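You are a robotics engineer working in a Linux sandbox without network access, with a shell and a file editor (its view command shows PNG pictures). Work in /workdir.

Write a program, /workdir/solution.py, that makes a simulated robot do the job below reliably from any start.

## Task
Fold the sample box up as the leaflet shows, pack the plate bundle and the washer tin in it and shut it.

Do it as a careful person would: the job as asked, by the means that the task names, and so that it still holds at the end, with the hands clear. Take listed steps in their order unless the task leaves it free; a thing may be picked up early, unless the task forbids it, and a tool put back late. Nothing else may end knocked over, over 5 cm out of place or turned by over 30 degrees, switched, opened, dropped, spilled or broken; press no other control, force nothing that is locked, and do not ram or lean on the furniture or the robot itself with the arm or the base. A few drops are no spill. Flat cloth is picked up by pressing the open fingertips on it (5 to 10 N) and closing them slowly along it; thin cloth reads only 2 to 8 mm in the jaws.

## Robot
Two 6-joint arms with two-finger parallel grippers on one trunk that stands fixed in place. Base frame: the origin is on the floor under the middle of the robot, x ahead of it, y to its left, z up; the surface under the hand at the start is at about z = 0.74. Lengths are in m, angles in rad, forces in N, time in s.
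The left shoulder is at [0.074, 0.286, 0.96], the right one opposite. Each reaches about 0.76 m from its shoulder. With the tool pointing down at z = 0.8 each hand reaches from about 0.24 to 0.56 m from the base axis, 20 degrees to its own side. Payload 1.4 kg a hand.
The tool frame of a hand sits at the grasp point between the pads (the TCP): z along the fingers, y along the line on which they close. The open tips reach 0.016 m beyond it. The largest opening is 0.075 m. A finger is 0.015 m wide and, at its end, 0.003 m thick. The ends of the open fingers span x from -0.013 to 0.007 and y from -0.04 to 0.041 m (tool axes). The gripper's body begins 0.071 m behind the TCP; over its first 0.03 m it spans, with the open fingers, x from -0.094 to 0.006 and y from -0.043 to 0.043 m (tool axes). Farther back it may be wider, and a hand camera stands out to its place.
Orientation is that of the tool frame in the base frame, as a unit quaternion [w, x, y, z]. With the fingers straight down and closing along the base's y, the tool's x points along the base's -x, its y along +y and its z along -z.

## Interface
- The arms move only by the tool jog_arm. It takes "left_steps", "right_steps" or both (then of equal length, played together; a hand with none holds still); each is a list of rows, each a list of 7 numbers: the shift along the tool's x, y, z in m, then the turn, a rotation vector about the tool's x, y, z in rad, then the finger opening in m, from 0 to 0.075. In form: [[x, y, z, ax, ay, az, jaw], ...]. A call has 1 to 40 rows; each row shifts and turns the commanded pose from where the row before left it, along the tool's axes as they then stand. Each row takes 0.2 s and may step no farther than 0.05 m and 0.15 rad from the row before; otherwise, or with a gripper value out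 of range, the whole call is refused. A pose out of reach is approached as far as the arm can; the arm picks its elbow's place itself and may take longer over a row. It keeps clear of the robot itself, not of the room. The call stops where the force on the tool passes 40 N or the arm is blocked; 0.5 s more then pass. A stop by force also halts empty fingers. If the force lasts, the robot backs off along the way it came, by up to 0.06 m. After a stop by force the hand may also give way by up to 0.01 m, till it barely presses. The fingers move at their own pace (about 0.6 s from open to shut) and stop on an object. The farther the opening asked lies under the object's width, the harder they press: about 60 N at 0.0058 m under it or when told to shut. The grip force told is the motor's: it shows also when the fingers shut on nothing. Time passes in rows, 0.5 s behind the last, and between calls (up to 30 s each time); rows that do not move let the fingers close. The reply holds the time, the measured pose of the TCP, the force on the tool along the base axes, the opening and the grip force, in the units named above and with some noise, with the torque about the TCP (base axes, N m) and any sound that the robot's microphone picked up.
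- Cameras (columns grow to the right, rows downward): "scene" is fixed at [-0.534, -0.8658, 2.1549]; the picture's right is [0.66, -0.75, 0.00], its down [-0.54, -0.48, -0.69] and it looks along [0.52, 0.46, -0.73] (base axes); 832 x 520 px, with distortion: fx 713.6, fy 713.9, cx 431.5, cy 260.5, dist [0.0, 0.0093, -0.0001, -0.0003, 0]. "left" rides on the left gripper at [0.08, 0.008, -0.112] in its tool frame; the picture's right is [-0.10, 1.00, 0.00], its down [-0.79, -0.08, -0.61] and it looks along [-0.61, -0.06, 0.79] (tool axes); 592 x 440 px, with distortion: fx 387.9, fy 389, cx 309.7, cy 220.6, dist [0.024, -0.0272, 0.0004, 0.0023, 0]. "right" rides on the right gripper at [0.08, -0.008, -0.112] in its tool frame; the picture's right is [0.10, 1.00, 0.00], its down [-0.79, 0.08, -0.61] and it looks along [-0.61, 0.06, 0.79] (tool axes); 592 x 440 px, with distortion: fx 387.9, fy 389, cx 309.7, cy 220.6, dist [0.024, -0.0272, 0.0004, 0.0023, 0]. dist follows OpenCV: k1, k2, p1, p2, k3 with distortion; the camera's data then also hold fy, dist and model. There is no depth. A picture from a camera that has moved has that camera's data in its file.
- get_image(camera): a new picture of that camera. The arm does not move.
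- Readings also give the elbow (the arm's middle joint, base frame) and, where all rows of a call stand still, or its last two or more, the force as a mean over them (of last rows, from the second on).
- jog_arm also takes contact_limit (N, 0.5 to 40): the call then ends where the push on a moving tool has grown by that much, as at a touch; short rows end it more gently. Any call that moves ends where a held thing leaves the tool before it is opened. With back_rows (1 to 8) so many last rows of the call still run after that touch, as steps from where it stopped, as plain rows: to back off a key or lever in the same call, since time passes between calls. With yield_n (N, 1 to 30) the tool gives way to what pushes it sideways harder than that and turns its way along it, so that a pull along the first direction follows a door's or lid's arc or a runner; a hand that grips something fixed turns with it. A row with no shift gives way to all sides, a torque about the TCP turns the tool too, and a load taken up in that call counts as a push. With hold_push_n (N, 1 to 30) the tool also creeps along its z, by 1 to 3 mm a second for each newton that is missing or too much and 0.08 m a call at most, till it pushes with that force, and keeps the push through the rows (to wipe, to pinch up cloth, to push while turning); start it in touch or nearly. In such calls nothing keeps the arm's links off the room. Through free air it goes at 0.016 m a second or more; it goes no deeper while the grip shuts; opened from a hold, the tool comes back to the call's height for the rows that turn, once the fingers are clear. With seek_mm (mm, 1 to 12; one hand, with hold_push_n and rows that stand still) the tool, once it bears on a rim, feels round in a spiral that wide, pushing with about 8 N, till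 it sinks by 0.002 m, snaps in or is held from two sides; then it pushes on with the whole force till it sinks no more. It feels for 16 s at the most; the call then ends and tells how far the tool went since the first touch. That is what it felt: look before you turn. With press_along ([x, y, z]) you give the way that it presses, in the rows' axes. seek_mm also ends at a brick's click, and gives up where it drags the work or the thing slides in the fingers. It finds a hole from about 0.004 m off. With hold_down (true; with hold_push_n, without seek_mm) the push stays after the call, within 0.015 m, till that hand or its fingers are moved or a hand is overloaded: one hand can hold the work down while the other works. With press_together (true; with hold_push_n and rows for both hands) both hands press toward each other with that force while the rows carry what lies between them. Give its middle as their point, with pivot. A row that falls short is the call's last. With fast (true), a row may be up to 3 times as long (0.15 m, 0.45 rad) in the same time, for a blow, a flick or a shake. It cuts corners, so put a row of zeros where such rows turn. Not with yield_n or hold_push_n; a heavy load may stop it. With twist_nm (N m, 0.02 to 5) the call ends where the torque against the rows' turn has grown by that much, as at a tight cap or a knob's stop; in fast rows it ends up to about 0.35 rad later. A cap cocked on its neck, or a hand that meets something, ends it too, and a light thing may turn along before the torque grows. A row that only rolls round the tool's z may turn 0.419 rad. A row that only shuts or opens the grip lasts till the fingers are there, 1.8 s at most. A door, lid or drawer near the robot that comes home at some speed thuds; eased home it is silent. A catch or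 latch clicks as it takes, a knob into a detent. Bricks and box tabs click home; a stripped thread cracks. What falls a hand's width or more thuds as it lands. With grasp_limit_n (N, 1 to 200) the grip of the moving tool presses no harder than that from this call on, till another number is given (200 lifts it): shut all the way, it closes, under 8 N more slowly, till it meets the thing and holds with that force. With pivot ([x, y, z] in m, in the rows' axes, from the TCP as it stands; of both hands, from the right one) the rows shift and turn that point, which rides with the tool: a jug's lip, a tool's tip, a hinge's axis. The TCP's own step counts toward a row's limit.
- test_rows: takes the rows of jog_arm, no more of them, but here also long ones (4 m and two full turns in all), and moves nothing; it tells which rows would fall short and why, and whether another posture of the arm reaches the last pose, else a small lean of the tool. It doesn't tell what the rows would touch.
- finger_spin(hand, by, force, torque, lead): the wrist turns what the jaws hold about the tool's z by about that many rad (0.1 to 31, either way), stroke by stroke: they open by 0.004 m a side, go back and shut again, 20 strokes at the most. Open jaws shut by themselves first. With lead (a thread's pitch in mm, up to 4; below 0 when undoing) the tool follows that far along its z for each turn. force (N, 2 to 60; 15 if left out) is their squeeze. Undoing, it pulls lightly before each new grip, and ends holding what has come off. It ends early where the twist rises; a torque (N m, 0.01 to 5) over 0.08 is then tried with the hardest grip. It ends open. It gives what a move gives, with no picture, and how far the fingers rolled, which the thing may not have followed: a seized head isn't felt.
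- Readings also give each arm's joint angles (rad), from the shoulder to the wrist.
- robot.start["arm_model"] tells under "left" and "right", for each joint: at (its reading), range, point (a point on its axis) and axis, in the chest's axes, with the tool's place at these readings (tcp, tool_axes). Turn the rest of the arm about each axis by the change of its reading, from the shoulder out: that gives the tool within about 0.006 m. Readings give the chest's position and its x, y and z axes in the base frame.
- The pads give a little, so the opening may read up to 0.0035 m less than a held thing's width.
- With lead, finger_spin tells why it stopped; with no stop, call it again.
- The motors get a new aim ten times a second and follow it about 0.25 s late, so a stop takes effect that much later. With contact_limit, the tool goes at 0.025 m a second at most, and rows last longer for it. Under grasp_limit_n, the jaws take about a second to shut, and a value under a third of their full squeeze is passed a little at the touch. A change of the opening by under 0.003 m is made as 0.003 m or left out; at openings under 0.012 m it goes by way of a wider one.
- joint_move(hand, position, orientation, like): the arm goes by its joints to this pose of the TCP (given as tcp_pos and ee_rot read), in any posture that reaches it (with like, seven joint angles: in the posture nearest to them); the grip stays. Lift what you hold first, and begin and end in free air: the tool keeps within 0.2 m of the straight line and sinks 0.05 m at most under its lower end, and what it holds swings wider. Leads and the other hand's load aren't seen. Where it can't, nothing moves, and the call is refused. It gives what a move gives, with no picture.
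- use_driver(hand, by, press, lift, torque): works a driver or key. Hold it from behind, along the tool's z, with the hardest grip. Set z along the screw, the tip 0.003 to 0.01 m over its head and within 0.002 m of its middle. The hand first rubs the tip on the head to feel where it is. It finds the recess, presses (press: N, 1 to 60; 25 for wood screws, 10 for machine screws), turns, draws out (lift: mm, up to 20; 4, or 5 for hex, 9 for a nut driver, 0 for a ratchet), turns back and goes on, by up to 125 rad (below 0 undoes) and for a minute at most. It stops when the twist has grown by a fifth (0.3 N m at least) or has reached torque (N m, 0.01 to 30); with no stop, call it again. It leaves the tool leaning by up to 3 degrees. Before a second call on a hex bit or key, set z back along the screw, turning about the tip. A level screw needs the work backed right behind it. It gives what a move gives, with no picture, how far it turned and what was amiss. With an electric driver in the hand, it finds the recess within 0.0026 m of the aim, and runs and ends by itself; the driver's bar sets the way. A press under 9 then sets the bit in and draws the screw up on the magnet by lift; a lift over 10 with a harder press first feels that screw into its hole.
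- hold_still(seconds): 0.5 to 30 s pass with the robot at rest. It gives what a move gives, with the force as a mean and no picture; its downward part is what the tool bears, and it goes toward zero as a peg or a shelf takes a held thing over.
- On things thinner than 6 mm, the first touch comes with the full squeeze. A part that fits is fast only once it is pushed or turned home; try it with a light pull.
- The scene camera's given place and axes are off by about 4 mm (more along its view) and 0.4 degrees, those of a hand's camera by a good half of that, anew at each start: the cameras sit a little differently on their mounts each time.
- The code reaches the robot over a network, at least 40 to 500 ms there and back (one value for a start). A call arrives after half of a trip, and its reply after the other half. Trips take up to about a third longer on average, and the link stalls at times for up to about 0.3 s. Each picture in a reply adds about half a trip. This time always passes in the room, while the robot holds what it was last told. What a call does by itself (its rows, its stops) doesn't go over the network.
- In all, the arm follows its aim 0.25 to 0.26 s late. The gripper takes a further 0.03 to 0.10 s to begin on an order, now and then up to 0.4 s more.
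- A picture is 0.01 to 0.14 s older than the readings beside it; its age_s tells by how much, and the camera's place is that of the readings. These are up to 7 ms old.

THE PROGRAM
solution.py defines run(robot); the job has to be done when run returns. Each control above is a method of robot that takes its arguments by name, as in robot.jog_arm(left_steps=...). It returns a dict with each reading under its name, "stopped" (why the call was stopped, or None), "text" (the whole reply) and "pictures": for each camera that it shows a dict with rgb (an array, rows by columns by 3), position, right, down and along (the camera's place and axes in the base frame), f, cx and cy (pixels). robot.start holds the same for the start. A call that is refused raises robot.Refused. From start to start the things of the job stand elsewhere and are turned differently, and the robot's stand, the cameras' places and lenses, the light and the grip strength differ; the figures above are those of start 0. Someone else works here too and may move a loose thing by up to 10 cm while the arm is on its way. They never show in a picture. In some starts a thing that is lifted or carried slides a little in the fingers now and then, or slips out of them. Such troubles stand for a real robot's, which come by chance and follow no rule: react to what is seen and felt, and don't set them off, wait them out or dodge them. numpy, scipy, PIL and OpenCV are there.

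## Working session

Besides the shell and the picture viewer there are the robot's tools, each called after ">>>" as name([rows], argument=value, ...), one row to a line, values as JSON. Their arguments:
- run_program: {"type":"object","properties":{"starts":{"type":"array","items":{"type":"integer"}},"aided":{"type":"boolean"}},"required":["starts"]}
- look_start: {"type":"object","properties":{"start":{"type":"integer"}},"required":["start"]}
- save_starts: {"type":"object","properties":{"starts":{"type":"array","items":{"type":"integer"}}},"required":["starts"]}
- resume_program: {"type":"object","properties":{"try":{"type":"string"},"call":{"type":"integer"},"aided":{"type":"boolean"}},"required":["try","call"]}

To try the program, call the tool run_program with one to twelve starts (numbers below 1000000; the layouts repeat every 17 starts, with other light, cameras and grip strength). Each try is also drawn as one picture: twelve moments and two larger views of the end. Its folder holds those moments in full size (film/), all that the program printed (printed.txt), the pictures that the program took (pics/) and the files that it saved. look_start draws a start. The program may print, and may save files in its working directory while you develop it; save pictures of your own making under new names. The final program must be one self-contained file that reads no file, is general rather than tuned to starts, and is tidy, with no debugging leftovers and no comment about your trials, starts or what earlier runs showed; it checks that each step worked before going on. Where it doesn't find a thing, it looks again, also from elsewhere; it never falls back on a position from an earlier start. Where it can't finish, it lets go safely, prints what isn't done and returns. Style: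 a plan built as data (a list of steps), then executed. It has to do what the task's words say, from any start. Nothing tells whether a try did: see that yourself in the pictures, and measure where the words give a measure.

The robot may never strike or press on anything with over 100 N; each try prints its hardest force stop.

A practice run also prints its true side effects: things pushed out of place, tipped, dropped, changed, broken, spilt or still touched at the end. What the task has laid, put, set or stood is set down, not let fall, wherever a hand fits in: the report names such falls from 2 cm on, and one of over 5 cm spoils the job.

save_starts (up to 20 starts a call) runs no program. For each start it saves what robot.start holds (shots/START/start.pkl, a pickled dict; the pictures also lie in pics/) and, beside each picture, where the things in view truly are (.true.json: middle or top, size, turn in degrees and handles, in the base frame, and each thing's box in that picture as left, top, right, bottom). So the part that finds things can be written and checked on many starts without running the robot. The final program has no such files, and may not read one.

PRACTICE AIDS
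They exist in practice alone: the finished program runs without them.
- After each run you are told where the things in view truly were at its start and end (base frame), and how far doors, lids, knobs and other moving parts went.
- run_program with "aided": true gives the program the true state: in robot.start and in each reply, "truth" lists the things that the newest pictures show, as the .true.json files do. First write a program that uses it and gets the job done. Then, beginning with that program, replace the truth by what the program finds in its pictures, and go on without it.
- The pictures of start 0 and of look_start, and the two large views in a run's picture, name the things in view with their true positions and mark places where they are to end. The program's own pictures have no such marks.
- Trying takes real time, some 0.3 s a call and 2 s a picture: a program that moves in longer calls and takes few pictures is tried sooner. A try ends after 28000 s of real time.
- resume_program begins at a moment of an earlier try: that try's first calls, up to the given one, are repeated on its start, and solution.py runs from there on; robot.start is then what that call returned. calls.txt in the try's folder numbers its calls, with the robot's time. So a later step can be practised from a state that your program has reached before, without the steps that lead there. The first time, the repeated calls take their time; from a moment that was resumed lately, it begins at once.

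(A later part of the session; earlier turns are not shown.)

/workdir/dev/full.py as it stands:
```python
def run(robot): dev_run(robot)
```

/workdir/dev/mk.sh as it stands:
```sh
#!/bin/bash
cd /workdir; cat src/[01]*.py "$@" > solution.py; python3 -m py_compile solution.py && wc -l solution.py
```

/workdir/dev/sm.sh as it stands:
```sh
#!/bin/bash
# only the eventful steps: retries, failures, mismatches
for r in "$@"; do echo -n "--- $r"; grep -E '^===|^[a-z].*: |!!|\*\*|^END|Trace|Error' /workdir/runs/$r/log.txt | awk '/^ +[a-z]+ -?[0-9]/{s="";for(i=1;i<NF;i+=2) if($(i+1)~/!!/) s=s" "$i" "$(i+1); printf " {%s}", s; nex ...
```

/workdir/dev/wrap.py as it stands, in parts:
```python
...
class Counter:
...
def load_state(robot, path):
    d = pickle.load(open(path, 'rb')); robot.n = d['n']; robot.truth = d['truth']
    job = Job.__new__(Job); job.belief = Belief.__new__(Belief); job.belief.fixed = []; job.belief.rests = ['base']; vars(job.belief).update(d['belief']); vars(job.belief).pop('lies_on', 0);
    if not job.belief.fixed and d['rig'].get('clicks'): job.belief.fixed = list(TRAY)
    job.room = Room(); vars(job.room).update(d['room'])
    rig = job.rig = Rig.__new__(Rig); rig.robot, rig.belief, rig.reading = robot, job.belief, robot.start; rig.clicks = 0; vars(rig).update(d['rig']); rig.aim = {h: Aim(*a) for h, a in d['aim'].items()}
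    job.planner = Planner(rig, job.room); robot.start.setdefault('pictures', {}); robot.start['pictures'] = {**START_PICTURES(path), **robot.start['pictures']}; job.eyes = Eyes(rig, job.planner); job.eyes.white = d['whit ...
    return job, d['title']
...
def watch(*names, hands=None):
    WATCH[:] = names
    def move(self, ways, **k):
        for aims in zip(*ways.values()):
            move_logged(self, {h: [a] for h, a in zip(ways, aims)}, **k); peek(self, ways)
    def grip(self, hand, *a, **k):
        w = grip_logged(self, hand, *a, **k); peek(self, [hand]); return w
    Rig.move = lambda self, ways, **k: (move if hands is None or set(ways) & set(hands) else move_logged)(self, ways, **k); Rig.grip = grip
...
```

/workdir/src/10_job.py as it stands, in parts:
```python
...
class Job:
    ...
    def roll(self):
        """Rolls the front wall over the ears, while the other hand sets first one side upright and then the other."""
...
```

View /workdir/v/m.png

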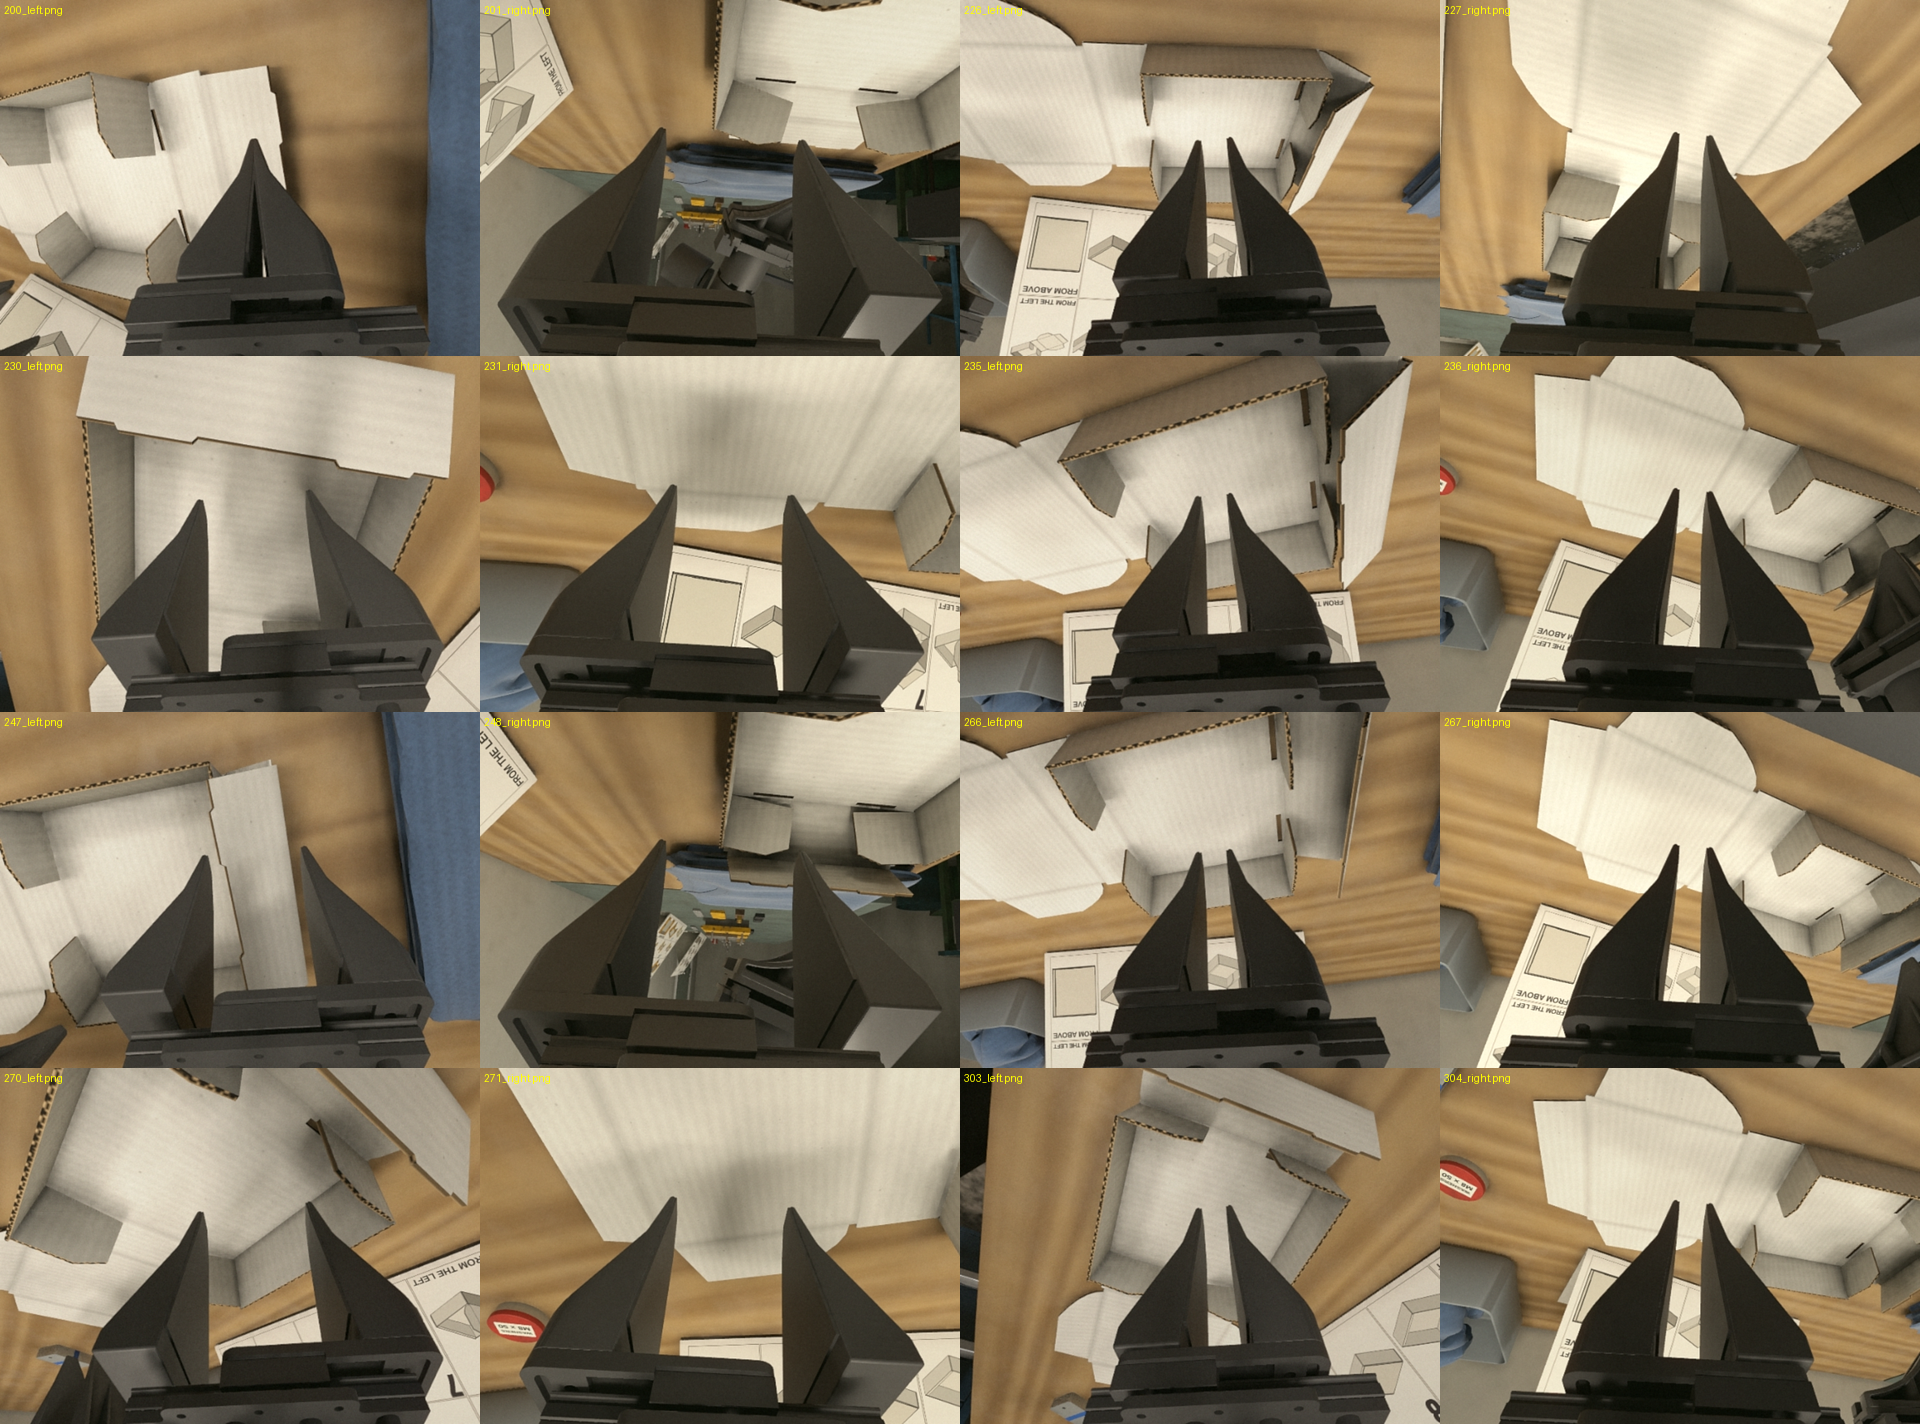

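```bash
cd /workdir; dev/mk.sh dev/wrap.py dev/full.py
```

```text
2477 solution.py
```

>>> run_program(starts=[221,222])

```text
start 221: the program ran to its end; ended at 671 s after 252 calls; force stops 0; side effects: none; picture: runs/126_start221/film.png
truly, at the start (base frame, m): sample box middle [0.324, 0.105, 0.741], turned -174.0 degrees; plate bundle middle [0.347, -0.306, 0.748], turned -33.0 degrees; sample box inside top [0.325, 0.103, 0.743], turned -174.0 degrees; washer tin middle [0.473, -0.294, 0.748], turned -116.0 degrees; sample box right back ear middle [0.223, -0.015, 0.741], turned to 0.0 degrees (shut 90.0, open 0.0); sample box right side middle [0.211, 0.092, 0.741], turned to -0.0 degrees (shut 90.0, open 0.0); sample box back wall middle [0.337, -0.003, 0.741], turned to -0.0 degrees (shut 90.0, open 0.0); sample box right lid wing middle [0.246, -0.122, 0.741], turned to 0.0 degrees (shut 90.0, open 0.0); sample box lid middle [0.348, -0.107, 0.741], turned to 0.0 degrees (shut 90.0, open 0.0); sample box right front ear middle [0.199, 0.199, 0.741], turned to -0.0 degrees (shut 90.0, open 0.0); sample box front wall middle [0.312, 0.214, 0.741], turned to -0.0 degrees (shut 90.0, open 0.0); sample box left back ear middle [0.45, 0.011, 0.741], turned to 0.0 degrees (shut 90.0, open 0.0); sample box left side middle [0.438, 0.118, 0.741], turned to -0.0 degrees (shut 90.0, open 0.0); sample box wall top middle [0.309, 0.244, 0.741], turned to -0.0 degrees (shut 90.0, open 0.0); sample box left lid wing middle [0.451, -0.099, 0.741], turned to 0.0 degrees (shut 90.0, open 0.0); sample box inner wall middle [0.305, 0.275, 0.741], turned to 0.0 degrees (shut 90.0, open 0.0)
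truly, at the end (base frame, m): sample box middle [0.366, 0.124, 0.742], turned -176.0 degrees; plate bundle middle [0.347, -0.306, 0.748], turned -33.0 degrees; sample box inside top [0.366, 0.122, 0.743], turned -176.0 degrees; washer tin middle [0.473, -0.294, 0.748], turned -116.0 degrees; folded work shirt middle [0.39, 0.546, 0.769], turned -89.0 degrees; folded work shirt middle [0.407, 0.551, 0.749], turned -91.0 degrees; sample box inner wall middle [0.358, 0.247, 0.792], turned to 80.0 degrees (shut 90.0, open 0.0); sample box wall top middle [0.357, 0.258, 0.767], turned to 15.0 degrees (shut 90.0, open 0.0); sample box front wall middle [0.359, 0.23, 0.753], turned to 24.6 degrees (shut 90.0, open 0.0); sample box right front ear middle [0.301, 0.198, 0.772], turned to 89.3 degrees (shut 90.0, open 0.0); sample box left front ear middle [0.42, 0.207, 0.771], turned to 86.9 degrees (shut 90.0, open 0.0); sample box lid flap middle [0.387, -0.188, 0.742], turned to 0.3 degrees (shut 90.0, open 0.0); sample box right side middle [0.277, 0.118, 0.769], turned to 84.4 degrees (shut 90.0, open 0.0)
truly, parts that move: sample box right back ear turns from 90 (shut) to 0 (open) degrees: 0 at the start, -17.5 to 155.8 on the way, 87.2 at the end; sample box right side turns from 90 (shut) to 0 (open) degrees: -0 at the start, -0 to 142.6 on the way, 84.4 at the end; sample box back wall turns from 90 (shut) to 0 (open) degrees: -0 at the start, -2 to 14.3 on the way, -0.1 at the end; sample box right lid wing turns from 90 (shut) to 0 (open) degrees: 0 at the start, 0 to 25.4 on the way, 11.6 at the end; sample box lid turns from 90 (shut) to 0 (open) degrees: 0 at the start, -0.8 to 8.8 on the way, 0 at the end; sample box right front ear turns from 90 (shut)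 to 0 (open) degrees: -0 at the start, -17.5 to 158.8 on the way, 89.3 at the end; sample box front wall turns from 90 (shut) to 0 (open) degrees: -0 at the start, -0.1 to 90.4 on the way, 24.6 at the end; sample box left back ear turns from 90 (shut) to 0 (open) degrees: 0 at the start, -13.2 to 150 on the way, 83.8 at the end
END roll the front wall over

start 222: the program ran to its end; ended at 1201 s after 382 calls; force stops 0; side effects: none; picture: runs/126_start222/film.png
truly, at the start (base frame, m): sample box middle [0.411, 0.174, 0.741], turned 177.0 degrees; plate bundle middle [0.301, -0.339, 0.748], turned 134.0 degrees; sample box inside top [0.411, 0.172, 0.743], turned 177.0 degrees; washer tin middle [0.417, -0.276, 0.748], turned -96.0 degrees; sample box right back ear middle [0.292, 0.072, 0.741], turned to 0.0 degrees (shut 90.0, open 0.0); sample box right side middle [0.297, 0.179, 0.741], turned to -0.0 degrees (shut 90.0, open 0.0); sample box back wall middle [0.406, 0.065, 0.741], turned to -0.0 degrees (shut 90.0, open 0.0); sample box right lid wing middle [0.298, -0.038, 0.741], turned to 0.0 degrees (shut 90.0, open 0.0); sample box lid middle [0.401, -0.039, 0.741], turned to 0.0 degrees (shut 90.0, open 0.0); sample box right front ear middle [0.302, 0.287, 0.741], turned to -0.0 degrees (shut 90.0, open 0.0); sample box front wall middle [0.416, 0.283, 0.741], turned to -0.0 degrees (shut 90.0, open 0.0); sample box left back ear middle [0.52, 0.062, 0.741], turned to 0.0 degrees (shut 90.0, open 0.0); sample box lid flap middle [0.396, -0.138, 0.741], turned to 0.0 degrees (shut 90.0, open 0.0); sample box left side middle [0.525, 0.169, 0.741], turned to -0.0 degrees (shut 90.0, open 0.0); sample box wall top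 middle [0.417, 0.314, 0.741], turned to -0.0 degrees (shut 90.0, open 0.0); sample box left lid wing middle [0.504, -0.047, 0.741], turned to 0.0 degrees (shut 90.0, open 0.0)
truly, at the end (base frame, m): folded work shirt middle [0.39, 0.546, 0.769], turned -89.0 degrees; sample box wall top middle [0.412, 0.176, 0.797], turned to 89.1 degrees (shut 90.0, open 0.0); sample box front wall middle [0.412, 0.179, 0.769], turned to 89.5 degrees (shut 90.0, open 0.0)
truly, parts that move: sample box right back ear turns from 90 (shut) to 0 (open) degrees: 0 at the start, -6.3 to 155.6 on the way, 89.5 at the end; sample box right side turns from 90 (shut) to 0 (open) degrees: -0 at the start, -0.2 to 137.7 on the way, 90 at the end; sample box back wall turns from 90 (shut) to 0 (open) degrees: -0 at the start, -0.8 to 90.4 on the way, 87.9 at the end; sample box right lid wing turns from 90 (shut) to 0 (open) degrees: 0 at the start, 0 to 172 on the way, 101.5 at the end; sample box lid turns from 90 (shut) to 0 (open) degrees: 0 at the start, -2.4 to 94.6 on the way, 94.6 at the end; sample box right front ear turns from 90 (shut) to 0 (open) degrees: -0 at the start, -6.4 to 151 on the way, 89.6 at the end; sample box front wall turns from 90 (shut) to 0 (open) degrees: -0 at the start, -0.1 to 90.5 on the way, 89.5 at the end; sample box left back ear turns from 90 (shut) to 0 (open) degrees: 0 at the start, -9.2 to 153.9 on the way, 89.5 at the end
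END None
```

```bash
cd /workdir; dev/sm.sh 126_start221 126_start222
```

```text
--- 126_start221
#147 415s roll front wall over | !! #160 stopped in row 5 (left hand): the held thing left the tool; the commanded pose is 
#169 467s roll front wall over attempt 1
#204 564s roll front wall over attempt 2 | the wall has slipped off the finger
#218 598s roll front wall over attempt 2 | the wall has slipped off the finger
#236 634s roll front wall over attempt 2 | the wall has slipped off the finger | END roll the front wall over 671s
--- 126_start222
#65 151s crack first side attempt 1
#174 512s crack front wall attempt 1
#238 722s crack flap attempt 1
#337 1086s pack washer tin | the fingers missed the washer tin
#352 1113s pack washer tin attempt 1
#370 1160s shut lid | END None 1201s
```

```bash
cd /workdir; sed -n '/#147 415s/,/#236 634s/p' runs/126_start221/log.txt | grep -v "fit #" | cut -c1-165 | head -90; echo; grep -A22 "roll the front wall over attempt 0" runs/126_start222/log.txt | grep -v "fit #" | cut -c1-165;  grep -B2 "roll the front wall over attempt 0" runs/126_start22?/log.txt | cut -c1-200
```

```text
  #147 415s cpu41  base [404.2 121.5 180.9] err None tilt None
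      fw 7 ns 77 nw 11 nfe 88 nbe 88 fs 76 ffe 86 fbe 85
=== #147 415s roll the front wall over attempt 0
    plan cost 2.9 option 0 of 2 {'l': ([0.34, -0.03, -0.94], [0.94, -0.08, 0.34]), 'r': ([0.0, -0.64, -0.76], [0.0, 0.76, -0.64])} at [404.2 121.5] 0.1s
      #151 r aim [-86.5  45.   36.1] miss [-0.2  1.2  0.1] F [-0.4 -0.6 13.2] w2.1
      #152 l aim [  42.  -207.8    2.2] miss [2.7 1.8 2.4] F [-1.3 -1.9  3.2] w0.0
      #153 l aim [ 42.  -43.6  81.2] miss [3.3 4.6 0.2] F [ 1.7 -1.6  4.4] w54.0
    plan cost 0.5 option 0 of 2 {'l': ([0.34, -0.03, -0.94], [0.94, -0.08, 0.34]), 'r': ([0.0, -0.39, -0.92], [0.0, 0.92, -0.39])} at [403.6 121.9] 0.1s
      #154 r aim [-86.5  45.  101.1] miss [0.2 1.9 0.2] F [-2.  -2.2 -0.5] w39.9
      #156 r aim [86.5 45.  35.6] miss [0.3 0.7 0.4] F [-0.5  1.2 13. ] w2.1
      #157 l aim [ 42.  -61.   16.7] miss [-7.9 11.4 -1.8] F [-2.9  2.9  2.1] w36.3
      #158 l grip 0 -> 36.0
      #159 l grip 20 -> 35.7
  !! #160 stopped in row 5 (left hand): the held thing left the tool; the commanded pose is now the measured o
      #164 l aim [ 42.  -63.   92.7] miss [-2.2 -2.2  2.9] F [ 0.4 -0.3 -0.2] w29.1
      #165 r aim [ 86.5  45.  100.6] miss [-0.5  1.2 -0.9] F [-0.  -0.1 -1.6] w39.9
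  #169 467s cpu46  base [410.6 133.5 181.6] err None tilt None
      fw 48 wt 45 iw 48 ns 85 nw 12 nfe 89 nbe 88 fs 87 ffe 87 fbe 84
=== #169 467s roll the front wall over attempt 1
    plan cost 6.1 option 0 of 2 {'l': ([0.34, -0.03, -0.94], [0.94, -0.08, 0.34]), 'r': ([0.0, -0.64, -0.76], [0.0, 0.76, -0.64])} at [410.6 133.5] 0.1s
    plan cost 5.6 option 0 of 2 {'l': ([0.34, -0.03, -0.94], [0.94, -0.08, 0.34]), 'r': ([0.0, -0.64, -0.76], [0.0, 0.76, -0.64])} at [405. 120.] 0.1s
    plan cost 5.8 option 0 of 2 {'l': ([0.34, -0.03, -0.94], [0.94, -0.08, 0.34]), 'r': ([0.0, -0.64, -0.76], [0.0, 0.76, -0.64])} at [392.5 120. ] 0.1s
    plan cost 7.0 option 0 of 2 {'l': ([0.34, -0.03, -0.94], [0.94, -0.08, 0.34]), 'r': ([0.0, -0.64, -0.76], [0.0, 0.76, -0.64])} at [417.5 120. ] 0.1s
    plan cost 6.8 option 0 of 2 {'l': ([0.34, -0.03, -0.94], [0.94, -0.08, 0.34]), 'r': ([0.0, -0.64, -0.76], [0.0, 0.76, -0.64])} at [405. 120.] 0.1s
    plan cost 6.5 option 0 of 2 {'l': ([0.34, -0.03, -0.94], [0.94, -0.08, 0.34]), 'r': ([0.0, -0.64, -0.76], [0.0, 0.76, -0.64])} at [405.  80.] 0.1s
    plan cost 6.4 option 0 of 2 {'l': ([0.34, -0.03, -0.94], [0.94, -0.08, 0.34]), 'r': ([0.0, -0.64, -0.76], [0.0, 0.76, -0.64])} at [405. 160.] 0.1s
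    plan cost 5.1 option 0 of 2 {'l': ([0.34, -0.03, -0.94], [0.94, -0.08, 0.34]), 'r': ([0.0, -0.64, -0.76], [0.0, 0.76, -0.64])} at [392.5 120. ] 0.1s
    plan cost 100.0 option None of 2  at [417.5 120. ] 0.1s
    plan cost 5.8 option 0 of 2 {'l': ([0.34, -0.03, -0.94], [0.94, -0.08, 0.34]), 'r': ([0.0, -0.56, -0.83], [0.0, 0.83, -0.56])} at [392.5 120. ] 0.1s
    plan cost 100.0 option None of 2  at [417.5  80. ] 0.1s
    plan cost 5.2 option 0 of 2 {'l': ([0.34, -0.03, -0.94], [0.94, -0.08, 0.34]), 'r': ([0.0, -0.64, -0.76], [0.0, 0.76, -0.64])} at [392.5 160. ] 0.1s
    plan cost 5.7 option 0 of 2 {'l': ([0.34, -0.03, -0.94], [0.94, -0.08, 0.34]), 'r': ([0.0, -0.64, -0.76], [0.0, 0.76, -0.64])} at [392.5  80. ] 0.1s
    plan cost 100.0 option None of 2  at [417.5 160. ] 0.1s
    plan cost 100.0 option None of 2  at [405.  80.] 0.1s
    plan cost 6.2 option 0 of 2 {'l': ([0.34, -0.03, -0.94], [0.94, -0.08, 0.34]), 'r': ([0.0, -0.64, -0.76], [0.0, 0.76, -0.64])} at [405. 160.] 0.1s
    plan cost 100.0 option None of 2  at [405. 160.] 0.1s
    plan cost 100.0 option None of 2  at [417.5 200. ] 0.1s
    plan cost 100.0 option None of 2  at [442.5  80. ] 0.1s
    plan cost 5.5 option 0 of 2 {'l': ([0.34, -0.03, -0.94], [0.94, -0.08, 0.34]), 'r': ([0.0, -0.64, -0.76], [0.0, 0.76, -0.64])} at [392.5 120. ] 0.1s
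    plan cost 100.0 option None of 2  at [417.5 120. ] 0.1s
    plan cost 4.8 option 0 of 2 {'l': ([0.34, -0.03, -0.94], [0.94, -0.08, 0.34]), 'r': ([0.0, -0.64, -0.76], [0.0, 0.76, -0.64])} at [392.5 200. ] 0.1s
    plan cost 6.8 option 0 of 2 {'l': ([0.34, -0.03, -0.94], [0.94, -0.08, 0.34]), 'r': ([0.0, -0.64, -0.76], [0.0, 0.76, -0.64])} at [405. 200.] 0.1s
    plan cost 100.0 option None of 2  at [417.5  80. ] 0.1s
    plan cost 4.3 option 0 of 2 {'l': ([0.34, -0.03, -0.94], [0.94, -0.08, 0.34]), 'r': ([0.0, -0.64, -0.76], [0.0, 0.76, -0.64])} at [380. 160.] 0.1s
    plan cost 5.8 option 0 of 2 {'l': ([0.34, -0.03, -0.94], [0.94, -0.08, 0.34]), 'r': ([0.0, -0.64, -0.76], [0.0, 0.76, -0.64])} at [380. 120.] 0.1s
    plan cost 100.0 option None of 2  at [442.5 200. ] 0.1s
    plan cost 4.6 option 0 of 2 {'l': ([0.34, -0.03, -0.94], [0.94, -0.08, 0.34]), 'r': ([0.0, -0.64, -0.76], [0.0, 0.76, -0.64])} at [392.5 200. ] 0.1s
    plan cost 100.0 option None of 2  at [442.5 120. ] 0.1s
    plan cost 100.0 option None of 2  at [430.  80.] 0.1s
    plan cost 100.0 option None of 2  at [430. 200.] 0.1s
    plan cost 100.0 option None of 2  at [455. 160.] 0.1s
    plan cost 100.0 option None of 2  at [392.5 160. ] 0.1s
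    plan cost 5.3 option 0 of 2 {'l': ([0.34, -0.03, -0.94], [0.94, -0.08, 0.34]), 'r': ([0.0, -0.64, -0.76], [0.0, 0.76, -0.64])} at [392.5  80. ] 0.1s
    plan cost 100.0 option None of 2  at [417.5 200. ] 0.1s
    plan cost 100.0 option None of 2  at [430. 200.] 0.1s
    plan cost 6.1 option 0 of 2 {'l': ([0.34, -0.03, -0.94], [0.94, -0.08, 0.34]), 'r': ([0.0, -0.64, -0.76], [0.0, 0.76, -0.64])} at [405. 160.] 0.1s
    plan cost 5.1 option 0 of 2 {'l': ([0.34, -0.03, -0.94], [0.94, -0.08, 0.34]), 'r': ([0.0, -0.56, -0.83], [0.0, 0.83, -0.56])} at [380. 120.] 0.1s
    plan cost 4.6 option 0 of 2 {'l': ([0.34, -0.03, -0.94], [0.94, -0.08, 0.34]), 'r': ([0.0, -0.64, -0.76], [0.0, 0.76, -0.64])} at [392.5 160. ] 0.1s
    plan cost 6.4 option 0 of 2 {'l': ([0.34, -0.03, -0.94], [0.94, -0.08, 0.34]), 'r': ([0.0, -0.64, -0.76], [0.0, 0.76, -0.64])} at [380.  80.] 0.1s
    plan cost 100.0 option None of 2  at [467.5 160. ] 0.1s
    plan cost 100.0 option None of 2  at [392.5  80. ] 0.1s
    plan cost 100.0 option None of 2  at [417.5 160. ] 0.1s
    plan cost 100.0 option None of 2  at [442.5 200. ] 0.1s
    plan cost 100.0 option None of 2  at [442.5 160. ] 0.1s
    plan cost 100.0 option None of 2  at [467.5 200. ] 0.1s
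    plan cost 100.0 option None of 2  at [380.  80.] 0.1s
    plan cost 4.0 option 0 of 2 {'l': ([0.34, -0.03, -0.94], [0.94, -0.08, 0.34]), 'r': ([0.0, -0.64, -0.76], [0.0, 0.76, -0.64])} at [380. 120.] 0.1s
    plan cost 0.2 option 0 of 12 {'l': ([-0.0, 0.0, -1.0], [0.26, -0.97, -0.0]), 'r': ([-0.07, 0.07, -1.0], [0.7, -0.71, -0.1])} at [410.6 133.5] 0.5s
      #173 l aim [ 37.5 -36.2  73. ] miss [ 0.1  0.8 -0.5] F [ 0.1  1.1 -0.1] w50.1
      #173 r aim [ 17.3 233.9  73.2] miss [ 1.7 -1.1 -0.7] F [ 0.9  0.6 -1.2] w50.1
  #176 494s cpu52  base [390.9 125.4 182.6] err None tilt None
      fw 46 wt 45 iw 49 ns 84 nw 12 nfe 90 nbe 87 fs 85 ffe 87 fbe 84
    plan cost 0.1 option 0 of 12 {'l': ([0.03, -0.1, -1.0], [0.26, -0.96, 0.1]), 'r': ([0.17, -0.1, -0.98], [0.85, -0.5, 0.2])} at [390.9 125.4] 0.5s
      #180 l aim [ 16.7 -44.   73.8] miss [-0.   0.3 -0. ] F [-1.6  1.   0.3] w50.1
      #180 r aim [ -1.3 227.5  74.6] miss [ 0.7  0.6 -0.7] F [ 0.8  0.7 -0.2] w50.1
  #183 510s cpu53  base [385.7 119.7 184.4] err None tilt None
      fw 46 wt 45 iw 50 ns 84 nw 12 nfe 90 nbe 87 fs 85 ffe 87 fbe 84
    plan cost 4.5 option 0 of 2 {'l': ([0.34, -0.03, -0.94], [0.94, -0.08, 0.34]), 'r': ([0.0, -0.64, -0.76], [0.0, 0.76, -0.64])} at [385.7 119.7] 0.1s
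      #187 r aim [-86.5  45.   36.1] miss [-0.3 -1.   1.3] F [ 0.2  0.5 11.3] w2.1
      #188 l aim [ 42.  -38.1  48.2] miss [-2.1 -4.7 13.9] F [-0.8 -4.2 10.2] w45.3
    plan cost 0.7 option 0 of 2 {'l': ([0.34, -0.03, -0.94], [0.94, -0.08, 0.34]), 'r': ([0.0, -0.39, -0.92], [0.0, 0.92, -0.39])} at [385.7 120.4] 0.1s
      #189 r aim [-86.5  45.  101.1] miss [ 1.7  1.2 -0.6] F [ 1.8  0.8 -1. ] w39.9
      #191 r aim [86.5 45.  35.6] miss [-0.2 -0.9  0.7] F [-0.8  0.7 12.4] w2.1
      #192 l aim [ 42.  -61.   16.7] miss [  4.4 -11.7   1.3] F [ 0.8 -1.7  2.7] w30.3
      #193 l grip 0 -> 2.1
      #194 l grip 0 -> 2.7
      #195 l aim [-79.3 -68.3  56. ] miss [ 5.6 -1.2  3.6] F [-0.3  0.3 29.1] w3.0
      #196 l grip 20 -> 19.5
      #197 l aim [ 42.  -63.   92.7] miss [-0.7 -0.6 -1.3] F [-0.3  0.3 -0.1] w30.0
      #198 r aim [ 86.5  45.  100.6] miss [ 0.8  0.3 -0.3] F [-0.3  0.3 -1. ] w39.9

=== #185 551s roll the front wall over attempt 0
    plan cost 0.6 option 0 of 2 {'l': ([0.34, 0.03, -0.94], [0.94, 0.08, 0.34]), 'r': ([0.0, -0.56, -0.83], [0.0, 0.83, -0.56])} at [400.9  95.7] 0.2s
      #189 r aim [-86.5  45.   35.9] miss [ 0.7 -3.6 -3.2] F [-2.3 -1.4 10.8] w1.9
      #190 l aim [  42.  -208.     2.7] miss [-0.6  1.6  1.4] F [2.8 0.5 1.7] w0.0
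      #191 l aim [ 42.  -43.6  80.2] miss [-0.8  5.3  0.6] F [ 0.1 -0.6  4.1] w53.7
    plan cost 0.3 option 0 of 2 {'l': ([0.34, 0.03, -0.94], [0.94, 0.08, 0.34]), 'r': ([0.0, -0.39, -0.92], [0.0, 0.92, -0.39])} at [401.6  95.9] 0.1s
      #192 r aim [-86.5  45.  100.9] miss [-0.3 -3.3 -0.5] F [ 0.9  0.1 -0.6] w40.2
      #194 r aim [86.5 45.  35.6] miss [ 1.5 -4.   0.2] F [ 0.7  0.5 14.7] w1.9
      #195 l aim [ 42.  -61.   16.7] miss [-1.7  7.5  4.3] F [-1.8  1.8  2.1] w28.1
      #196 l grip 0 -> 8.6
      #197 l grip 0 -> 9.2
  ** #198 heard: click, click
      #198 l aim [-76.9 -87.6  56. ] miss [1.9 5.  5.7] F [-3.7  1.7 24.8] w9.5
      #199 l grip 20 -> 20.5
      #200 l aim [ 42.  -63.   92.7] miss [-1.7 -2.1 -0.6] F [-0.3 -0.7  0. ] w30.5
      #201 r aim [ 86.5  45.  100.6] miss [-0.3 -1.9 -0.6] F [-0.8 -1.2 -1.2] w40.0
  #204 605s cpu53  base [398.6  94.6 179.7] err None tilt None
      nw 7 nbe 87 fbe 86
=== #204 605s crack the far wing attempt 0
runs/126_start221/log.txt-  #147 415s cpu41  base [404.2 121.5 180.9] err None tilt None
runs/126_start221/log.txt-      fw 7 ns 77 nw 11 nfe 88 nbe 88 fs 76 ffe 86 fbe 85
runs/126_start221/log.txt:=== #147 415s roll the front wall over attempt 0
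--
runs/126_start222/log.txt-  #185 551s cpu51  base [400.9  95.7 178.8] err None tilt None
runs/126_start222/log.txt-      fw 8 ns 74 nw 7 nfe 83 nbe 88 fs 77 ffe 88 fbe 88
runs/126_start222/log.txt:=== #185 551s roll the front wall over attempt 0
```

```bash
cd /workdir; cat > dev/x.py <<'EOF'
def run(robot):
    job, _ = load_state(Counter(robot), '/workdir/runs/126_start221/state0147.pkl')
    watch('front wall', 'wall top', 'inner wall', 'near side', 'far side', 'near front ear', 'far front ear', hands=['left'])
    job.roll()
EOF
dev/mk.sh dev/wrap.py dev/x.py
```

```text
2480 solution.py
```

>>> resume_program(try="126_start221", call=147, aided=true)

```text
start 221: the program ran to its end; ended at 486 s after 62 calls; force stops 0; side effects: none; picture: runs/127_start221/film.png
truly, at the start (base frame, m): sample box middle [0.324, 0.105, 0.741], turned -174.0 degrees; plate bundle middle [0.347, -0.306, 0.748], turned -33.0 degrees; sample box inside top [0.325, 0.103, 0.743], turned -174.0 degrees; washer tin middle [0.473, -0.294, 0.748], turned -116.0 degrees; sample box right back ear middle [0.223, -0.015, 0.741], turned to 0.0 degrees (shut 90.0, open 0.0); sample box right side middle [0.211, 0.092, 0.741], turned to -0.0 degrees (shut 90.0, open 0.0); sample box back wall middle [0.337, -0.003, 0.741], turned to -0.0 degrees (shut 90.0, open 0.0); sample box right lid wing middle [0.246, -0.122, 0.741], turned to 0.0 degrees (shut 90.0, open 0.0); sample box lid middle [0.348, -0.107, 0.741], turned to 0.0 degrees (shut 90.0, open 0.0); sample box right front ear middle [0.199, 0.199, 0.741], turned to -0.0 degrees (shut 90.0, open 0.0); sample box front wall middle [0.312, 0.214, 0.741], turned to -0.0 degrees (shut 90.0,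 open 0.0); sample box left back ear middle [0.45, 0.011, 0.741], turned to 0.0 degrees (shut 90.0, open 0.0); sample box left side middle [0.438, 0.118, 0.741], turned to -0.0 degrees (shut 90.0, open 0.0); sample box wall top middle [0.309, 0.244, 0.741], turned to -0.0 degrees (shut 90.0, open 0.0); sample box left lid wing middle [0.451, -0.099, 0.741], turned to 0.0 degrees (shut 90.0, open 0.0); sample box inner wall middle [0.305, 0.275, 0.741], turned to 0.0 degrees (shut 90.0, open 0.0)
truly, at the end (base frame, m): sample box middle [0.391, 0.125, 0.741], turned -179.0 degrees; sample box inside top [0.391, 0.123, 0.743], turned -179.0 degrees; washer tin middle [0.473, -0.294, 0.748], turned -116.0 degrees; sample box wall top middle [0.389, 0.203, 0.797], turned to 89.9 degrees (shut 90.0, open 0.0); sample box right front ear middle [0.332, 0.202, 0.769], turned to 89.6 degrees (shut 90.0, open 0.0); sample box front wall middle [0.389, 0.206, 0.769], turned to 89.5 degrees (shut 90.0, open 0.0); sample box inner wall middle [0.389, 0.199, 0.769], turned to 89.4 degrees (shut 90.0, open 0.0); sample box right back ear middle [0.335, 0.044, 0.769], turned to 87.5 degrees (shut 90.0, open 0.0); sample box right side middle [0.304, 0.123, 0.769], turned to 89.9 degrees (shut 90.0, open 0.0); sample box left front ear middle [0.446, 0.204, 0.769], turned to 89.6 degrees (shut 90.0, open 0.0); sample box back wall middle [0.393, 0.015, 0.741], turned to 0.0 degrees (shut 90.0, open 0.0); sample box left side middle [0.477, 0.127, 0.769], turned to 89.2 degrees (shut 90.0, open 0.0); sample box left back ear middle [0.45, 0.045, 0.769], turned to 84.1 degrees (shut 90.0, open 0.0); sample box right lid wing middle [0.293, -0.094, 0.746], turned to 11.7 degrees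 (shut 90.0, open 0.0); sample box lid middle [0.395, -0.089, 0.741], turned to -0.0 degrees (shut 90.0, open 0.0); sample box left lid wing middle [0.499, -0.089, 0.742], turned to 1.0 degrees (shut 90.0, open 0.0)
truly, parts that move: sample box right back ear turns from 90 (shut) to 0 (open) degrees: 0 at the start, -17.5 to 155.8 on the way, 87.5 at the end; sample box right side turns from 90 (shut) to 0 (open) degrees: -0 at the start, -0 to 142.6 on the way, 89.9 at the end; sample box back wall turns from 90 (shut) to 0 (open) degrees: -0 at the start, -2 to 14.3 on the way, 0 at the end; sample box right lid wing turns from 90 (shut) to 0 (open) degrees: 0 at the start, 0 to 25.4 on the way, 11.7 at the end; sample box lid turns from 90 (shut) to 0 (open) degrees: 0 at the start, -0.8 to 8.8 on the way, -0 at the end; sample box right front ear turns from 90 (shut) to 0 (open) degrees: -0 at the start, -17.5 to 158.8 on the way, 89.6 at the end; sample box front wall turns from 90 (shut) to 0 (open) degrees: -0 at the start, -0.1 to 90.5 on the way, 89.5 at the end; sample box left back ear turns from 90 (shut) to 0 (open) degrees: 0 at the start, -13.2 to 150 on the way, 84.1 at the end
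```

```bash
cd /workdir; grep -v "fit #" runs/127_start221/log.txt | cut -c1-130 | sed -E 's/ +/ /g'; ls runs/127_start221/pics | grep png | tail -30 | tr '\n' ' '
```

```text
 plan cost 2.9 option 0 of 2 {'l': ([0.34, -0.03, -0.94], [0.94, -0.08, 0.34]), 'r': ([0.0, -0.64, -0.76], [0.0, 0.76, -0.64])}
 #151 r aim [-86.5 45. 36.1] miss [ 0.8 -0.1 0.4] F [-3.1 -2. 9.6] w2.1
 #152 l aim [ 42. -207.8 72.2] miss [ 0.7 0.3 -0.5] F [-1. 1.1 0.3] w0.0
 ~#153 fw 8 wt 1 iw -0 ns 78 fs 90 nfe 89 ffe 86 tilt 0
 #154 l aim [ 42. -207.8 12.2] miss [ 1.6 1.3 -1.3] F [0.4 1.1 0.2] w0.0
 ~#155 fw 8 wt 1 iw -0 ns 78 fs 90 nfe 89 ffe 86 tilt 0
 #156 l aim [ 42. -207.8 2.2] miss [3.1 1.1 1.6] F [ 1.7 -0.4 1.2] w0.0
 ~#157 fw 8 wt 1 iw -0 ns 78 fs 90 nfe 89 ffe 86 tilt 0
 #158 l aim [ 42. -207.8 2.2] miss [3.6 0.4 2. ] F [-0.1 -0.8 4.5] w0.0
 ~#159 fw 8 wt 1 iw -0 ns 78 fs 90 nfe 89 ffe 86 tilt 0
 #160 l aim [ 42. -195.8 5.2] miss [ 3.9 -1.6 2.5] F [ 0.8 -5.6 0.9] w0.0
 ~#161 fw 10 wt 1 iw -0 ns 78 fs 90 nfe 89 ffe 86 tilt 0
 #162 l aim [ 42. -191.3 34.3] miss [4.4 3.5 1.8] F [-2. -2.4 -0.6] w0.0
 ~#163 fw 22 wt 4 iw 3 ns 78 fs 90 nfe 89 ffe 86 tilt 0
 #164 l aim [ 42. -178.2 59.8] miss [4.7 4.7 0.9] F [-0.1 -2.9 -0.8] w8.4
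 ~#165 fw 32 wt 7 iw 6 ns 78 fs 90 nfe 89 ffe 86 tilt 0
 #166 l aim [ 42. -158.5 80.8] miss [ 3.4 3.7 -1.7] F [-1.3 -2.5 -1.5] w21.6
 ~#167 fw 41 wt 10 iw 9 ns 78 fs 90 nfe 89 ffe 87 tilt 0
 #168 l aim [ 42. -134. 96.9] miss [ 2.7 2.2 -1.5] F [ 2.3 -1.5 -0.3] w36.0
 ~#169 fw 57 wt 9 iw 8 ns 78 fs 90 nfe 89 ffe 88 tilt 0
 #170 l aim [ 42. -109.1 107.2] miss [ 2.1 3.3 -1.3] F [-2.1 -2.3 -1.1] w50.7
 ~#171 fw 72 wt 8 iw 7 ns 78 fs 90 nfe 89 ffe 89 tilt 0
 #172 l aim [ 42. -83.1 110.9] miss [ 2.6 3. -2.2] F [-0.5 -0.8 -0.7] w53.4
 ~#173 fw 86 wt 7 iw 6 ns 78 fs 90 nfe 89 ffe 89 tilt 0
 #174 l aim [ 42. -62.7 100.5] miss [2.7 5.9 3.3] F [ 1.2 -3.4 1.4] w53.4
 ~#175 fw 90 wt 19 iw 14 ns 78 fs 90 nfe 93 ffe 90 tilt 0
 #176 l aim [ 42. -51.4 92.2] miss [1.9 6. 2.3] F [-0.8 -2.6 2.8] w53.4
 ~#177 fw 90 wt 33 iw 16 ns 78 fs 90 nfe 96 ffe 90 tilt 0
 #178 l aim [ 42. -43.6 80.8] miss [2.4 4.8 1.6] F [ 1.1 -1.3 4.7] w53.7
 ~#179 fw 90 wt 28 iw 41 ns 78 fs 90 nfe 95 ffe 90 tilt 0
 plan cost 0.5 option 0 of 2 {'l': ([0.34, -0.03, -0.94], [0.94, -0.08, 0.34]), 'r': ([0.0, -0.39, -0.92], [0.0, 0.92, -0.39])}
 #180 r aim [-86.5 45. 101.1] miss [ 0.5 1.4 -0.6] F [-1.9 -0.7 -0.2] w39.9
 #182 r aim [86.5 45. 35.6] miss [-0.8 0.9 1.7] F [-0.3 0.1 13.7] w2.1
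 #183 l aim [ 42. -39. 60.7] miss [ 0.1 2.7 -6.5] F [ 0.5 -0.3 3.9] w53.7
 ~#184 fw 90 wt 52 iw 55 ns 90 fs 88 nfe 90 ffe 90 tilt 0
 #185 l aim [ 42. -41. 44.7] miss [-1.2 -0.5 -9.7] F [0.6 0.3 2.9] w50.7
 ~#186 fw 90 wt 76 iw 55 ns 90 fs 88 nfe 90 ffe 92 tilt 0
 #187 l aim [ 42. -44. 27.7] miss [-4.9 -0.9 -7.4] F [1.6 2. 7.8] w43.8
 ~#188 fw 88 wt 88 iw 57 ns 90 fs 89 nfe 90 ffe 90 tilt 0
 #189 l aim [ 42. -52. 20.7] miss [-5.9 1.2 0.3] F [0.2 0.3 6.3] w36.3
 ~#190 fw 89 wt 93 iw 58 ns 90 fs 90 nfe 90 ffe 90 tilt 0
 #191 l aim [ 42. -61. 16.7] miss [-6.7 6.1 5.4] F [-2.9 1. 4.8] w27.9
 ~#192 fw 89 wt 95 iw 59 ns 90 fs 90 nfe 90 ffe 90 tilt 0
 #193 l grip 0 -> 8.7
 ~#194 fw 90 wt 73 iw 107 ns 90 fs 88 nfe 90 ffe 90 tilt 0
 #195 l grip 0 -> 9.3
 ~#196 fw 90 wt 74 iw 106 ns 90 fs 88 nfe 90 ffe 90 tilt 0
 ** #197 heard: click, click
 #197 l aim [-79.3 -68.3 56. ] miss [-2.5 -2.7 6.1] F [-0.1 -0.4 28.9] w9.6
 ~#198 fw 90 wt 83 iw 97 ns 90 fs 89 nfe 90 ffe 90 tilt 0
 #199 l aim [-79.3 -68.3 56. ] miss [-2.7 -2.9 5.9] F [-2.2 -0.7 27.4] w9.6
 ~#200 fw 90 wt 84 iw 97 ns 90 fs 89 nfe 90 ffe 90 tilt 0
 #201 l aim [-79.3 -68.3 56. ] miss [-2.6 -2.9 5.9] F [-1.5 -0.7 27. ] w9.6
 ~#202 fw 90 wt 84 iw 96 ns 90 fs 89 nfe 90 ffe 90 tilt 0
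 #203 l grip 20 -> 20.4
 ~#204 fw 90 wt 90 iw 90 ns 90 fs 89 nfe 90 ffe 90 tilt 0
 #205 l aim [ 42. -63. 22.7] miss [-1.7 -1. -1. ] F [-0.2 -0.9 0.1] w29.1
 ~#206 fw 90 wt 90 iw 89 ns 90 fs 89 nfe 90 ffe 90 tilt 0
 #207 l aim [ 42. -63. 92.7] miss [-1.3 -0.1 -1.4] F [ 0.2 -0.2 -2. ] w29.1
 ~#208 fw 90 wt 90 iw 89 ns 90 fs 89 nfe 90 ffe 90 tilt 0
 #209 r aim [ 86.5 45. 100.6] miss [0.4 2.4 1.6] F [ 0.2 0.8 -0.6] w39.9
182_right.png 184_left.png 185_right.png 188_left.png 190_left.png 193_left.png 195_left.png 197_left.png 199_left.png 201_left.png 203_left.png 205_left.png 207_left.png 209_left.png 211_left.png 213_left.png 215_left.png 221_left.png 223_left.png 225_left.png 227_left.png 229_left.png 231_left.png 233_left.png 235_left.png 237_left.png 239_left.png 242_left.png 244_left.png 246_left.png 
```

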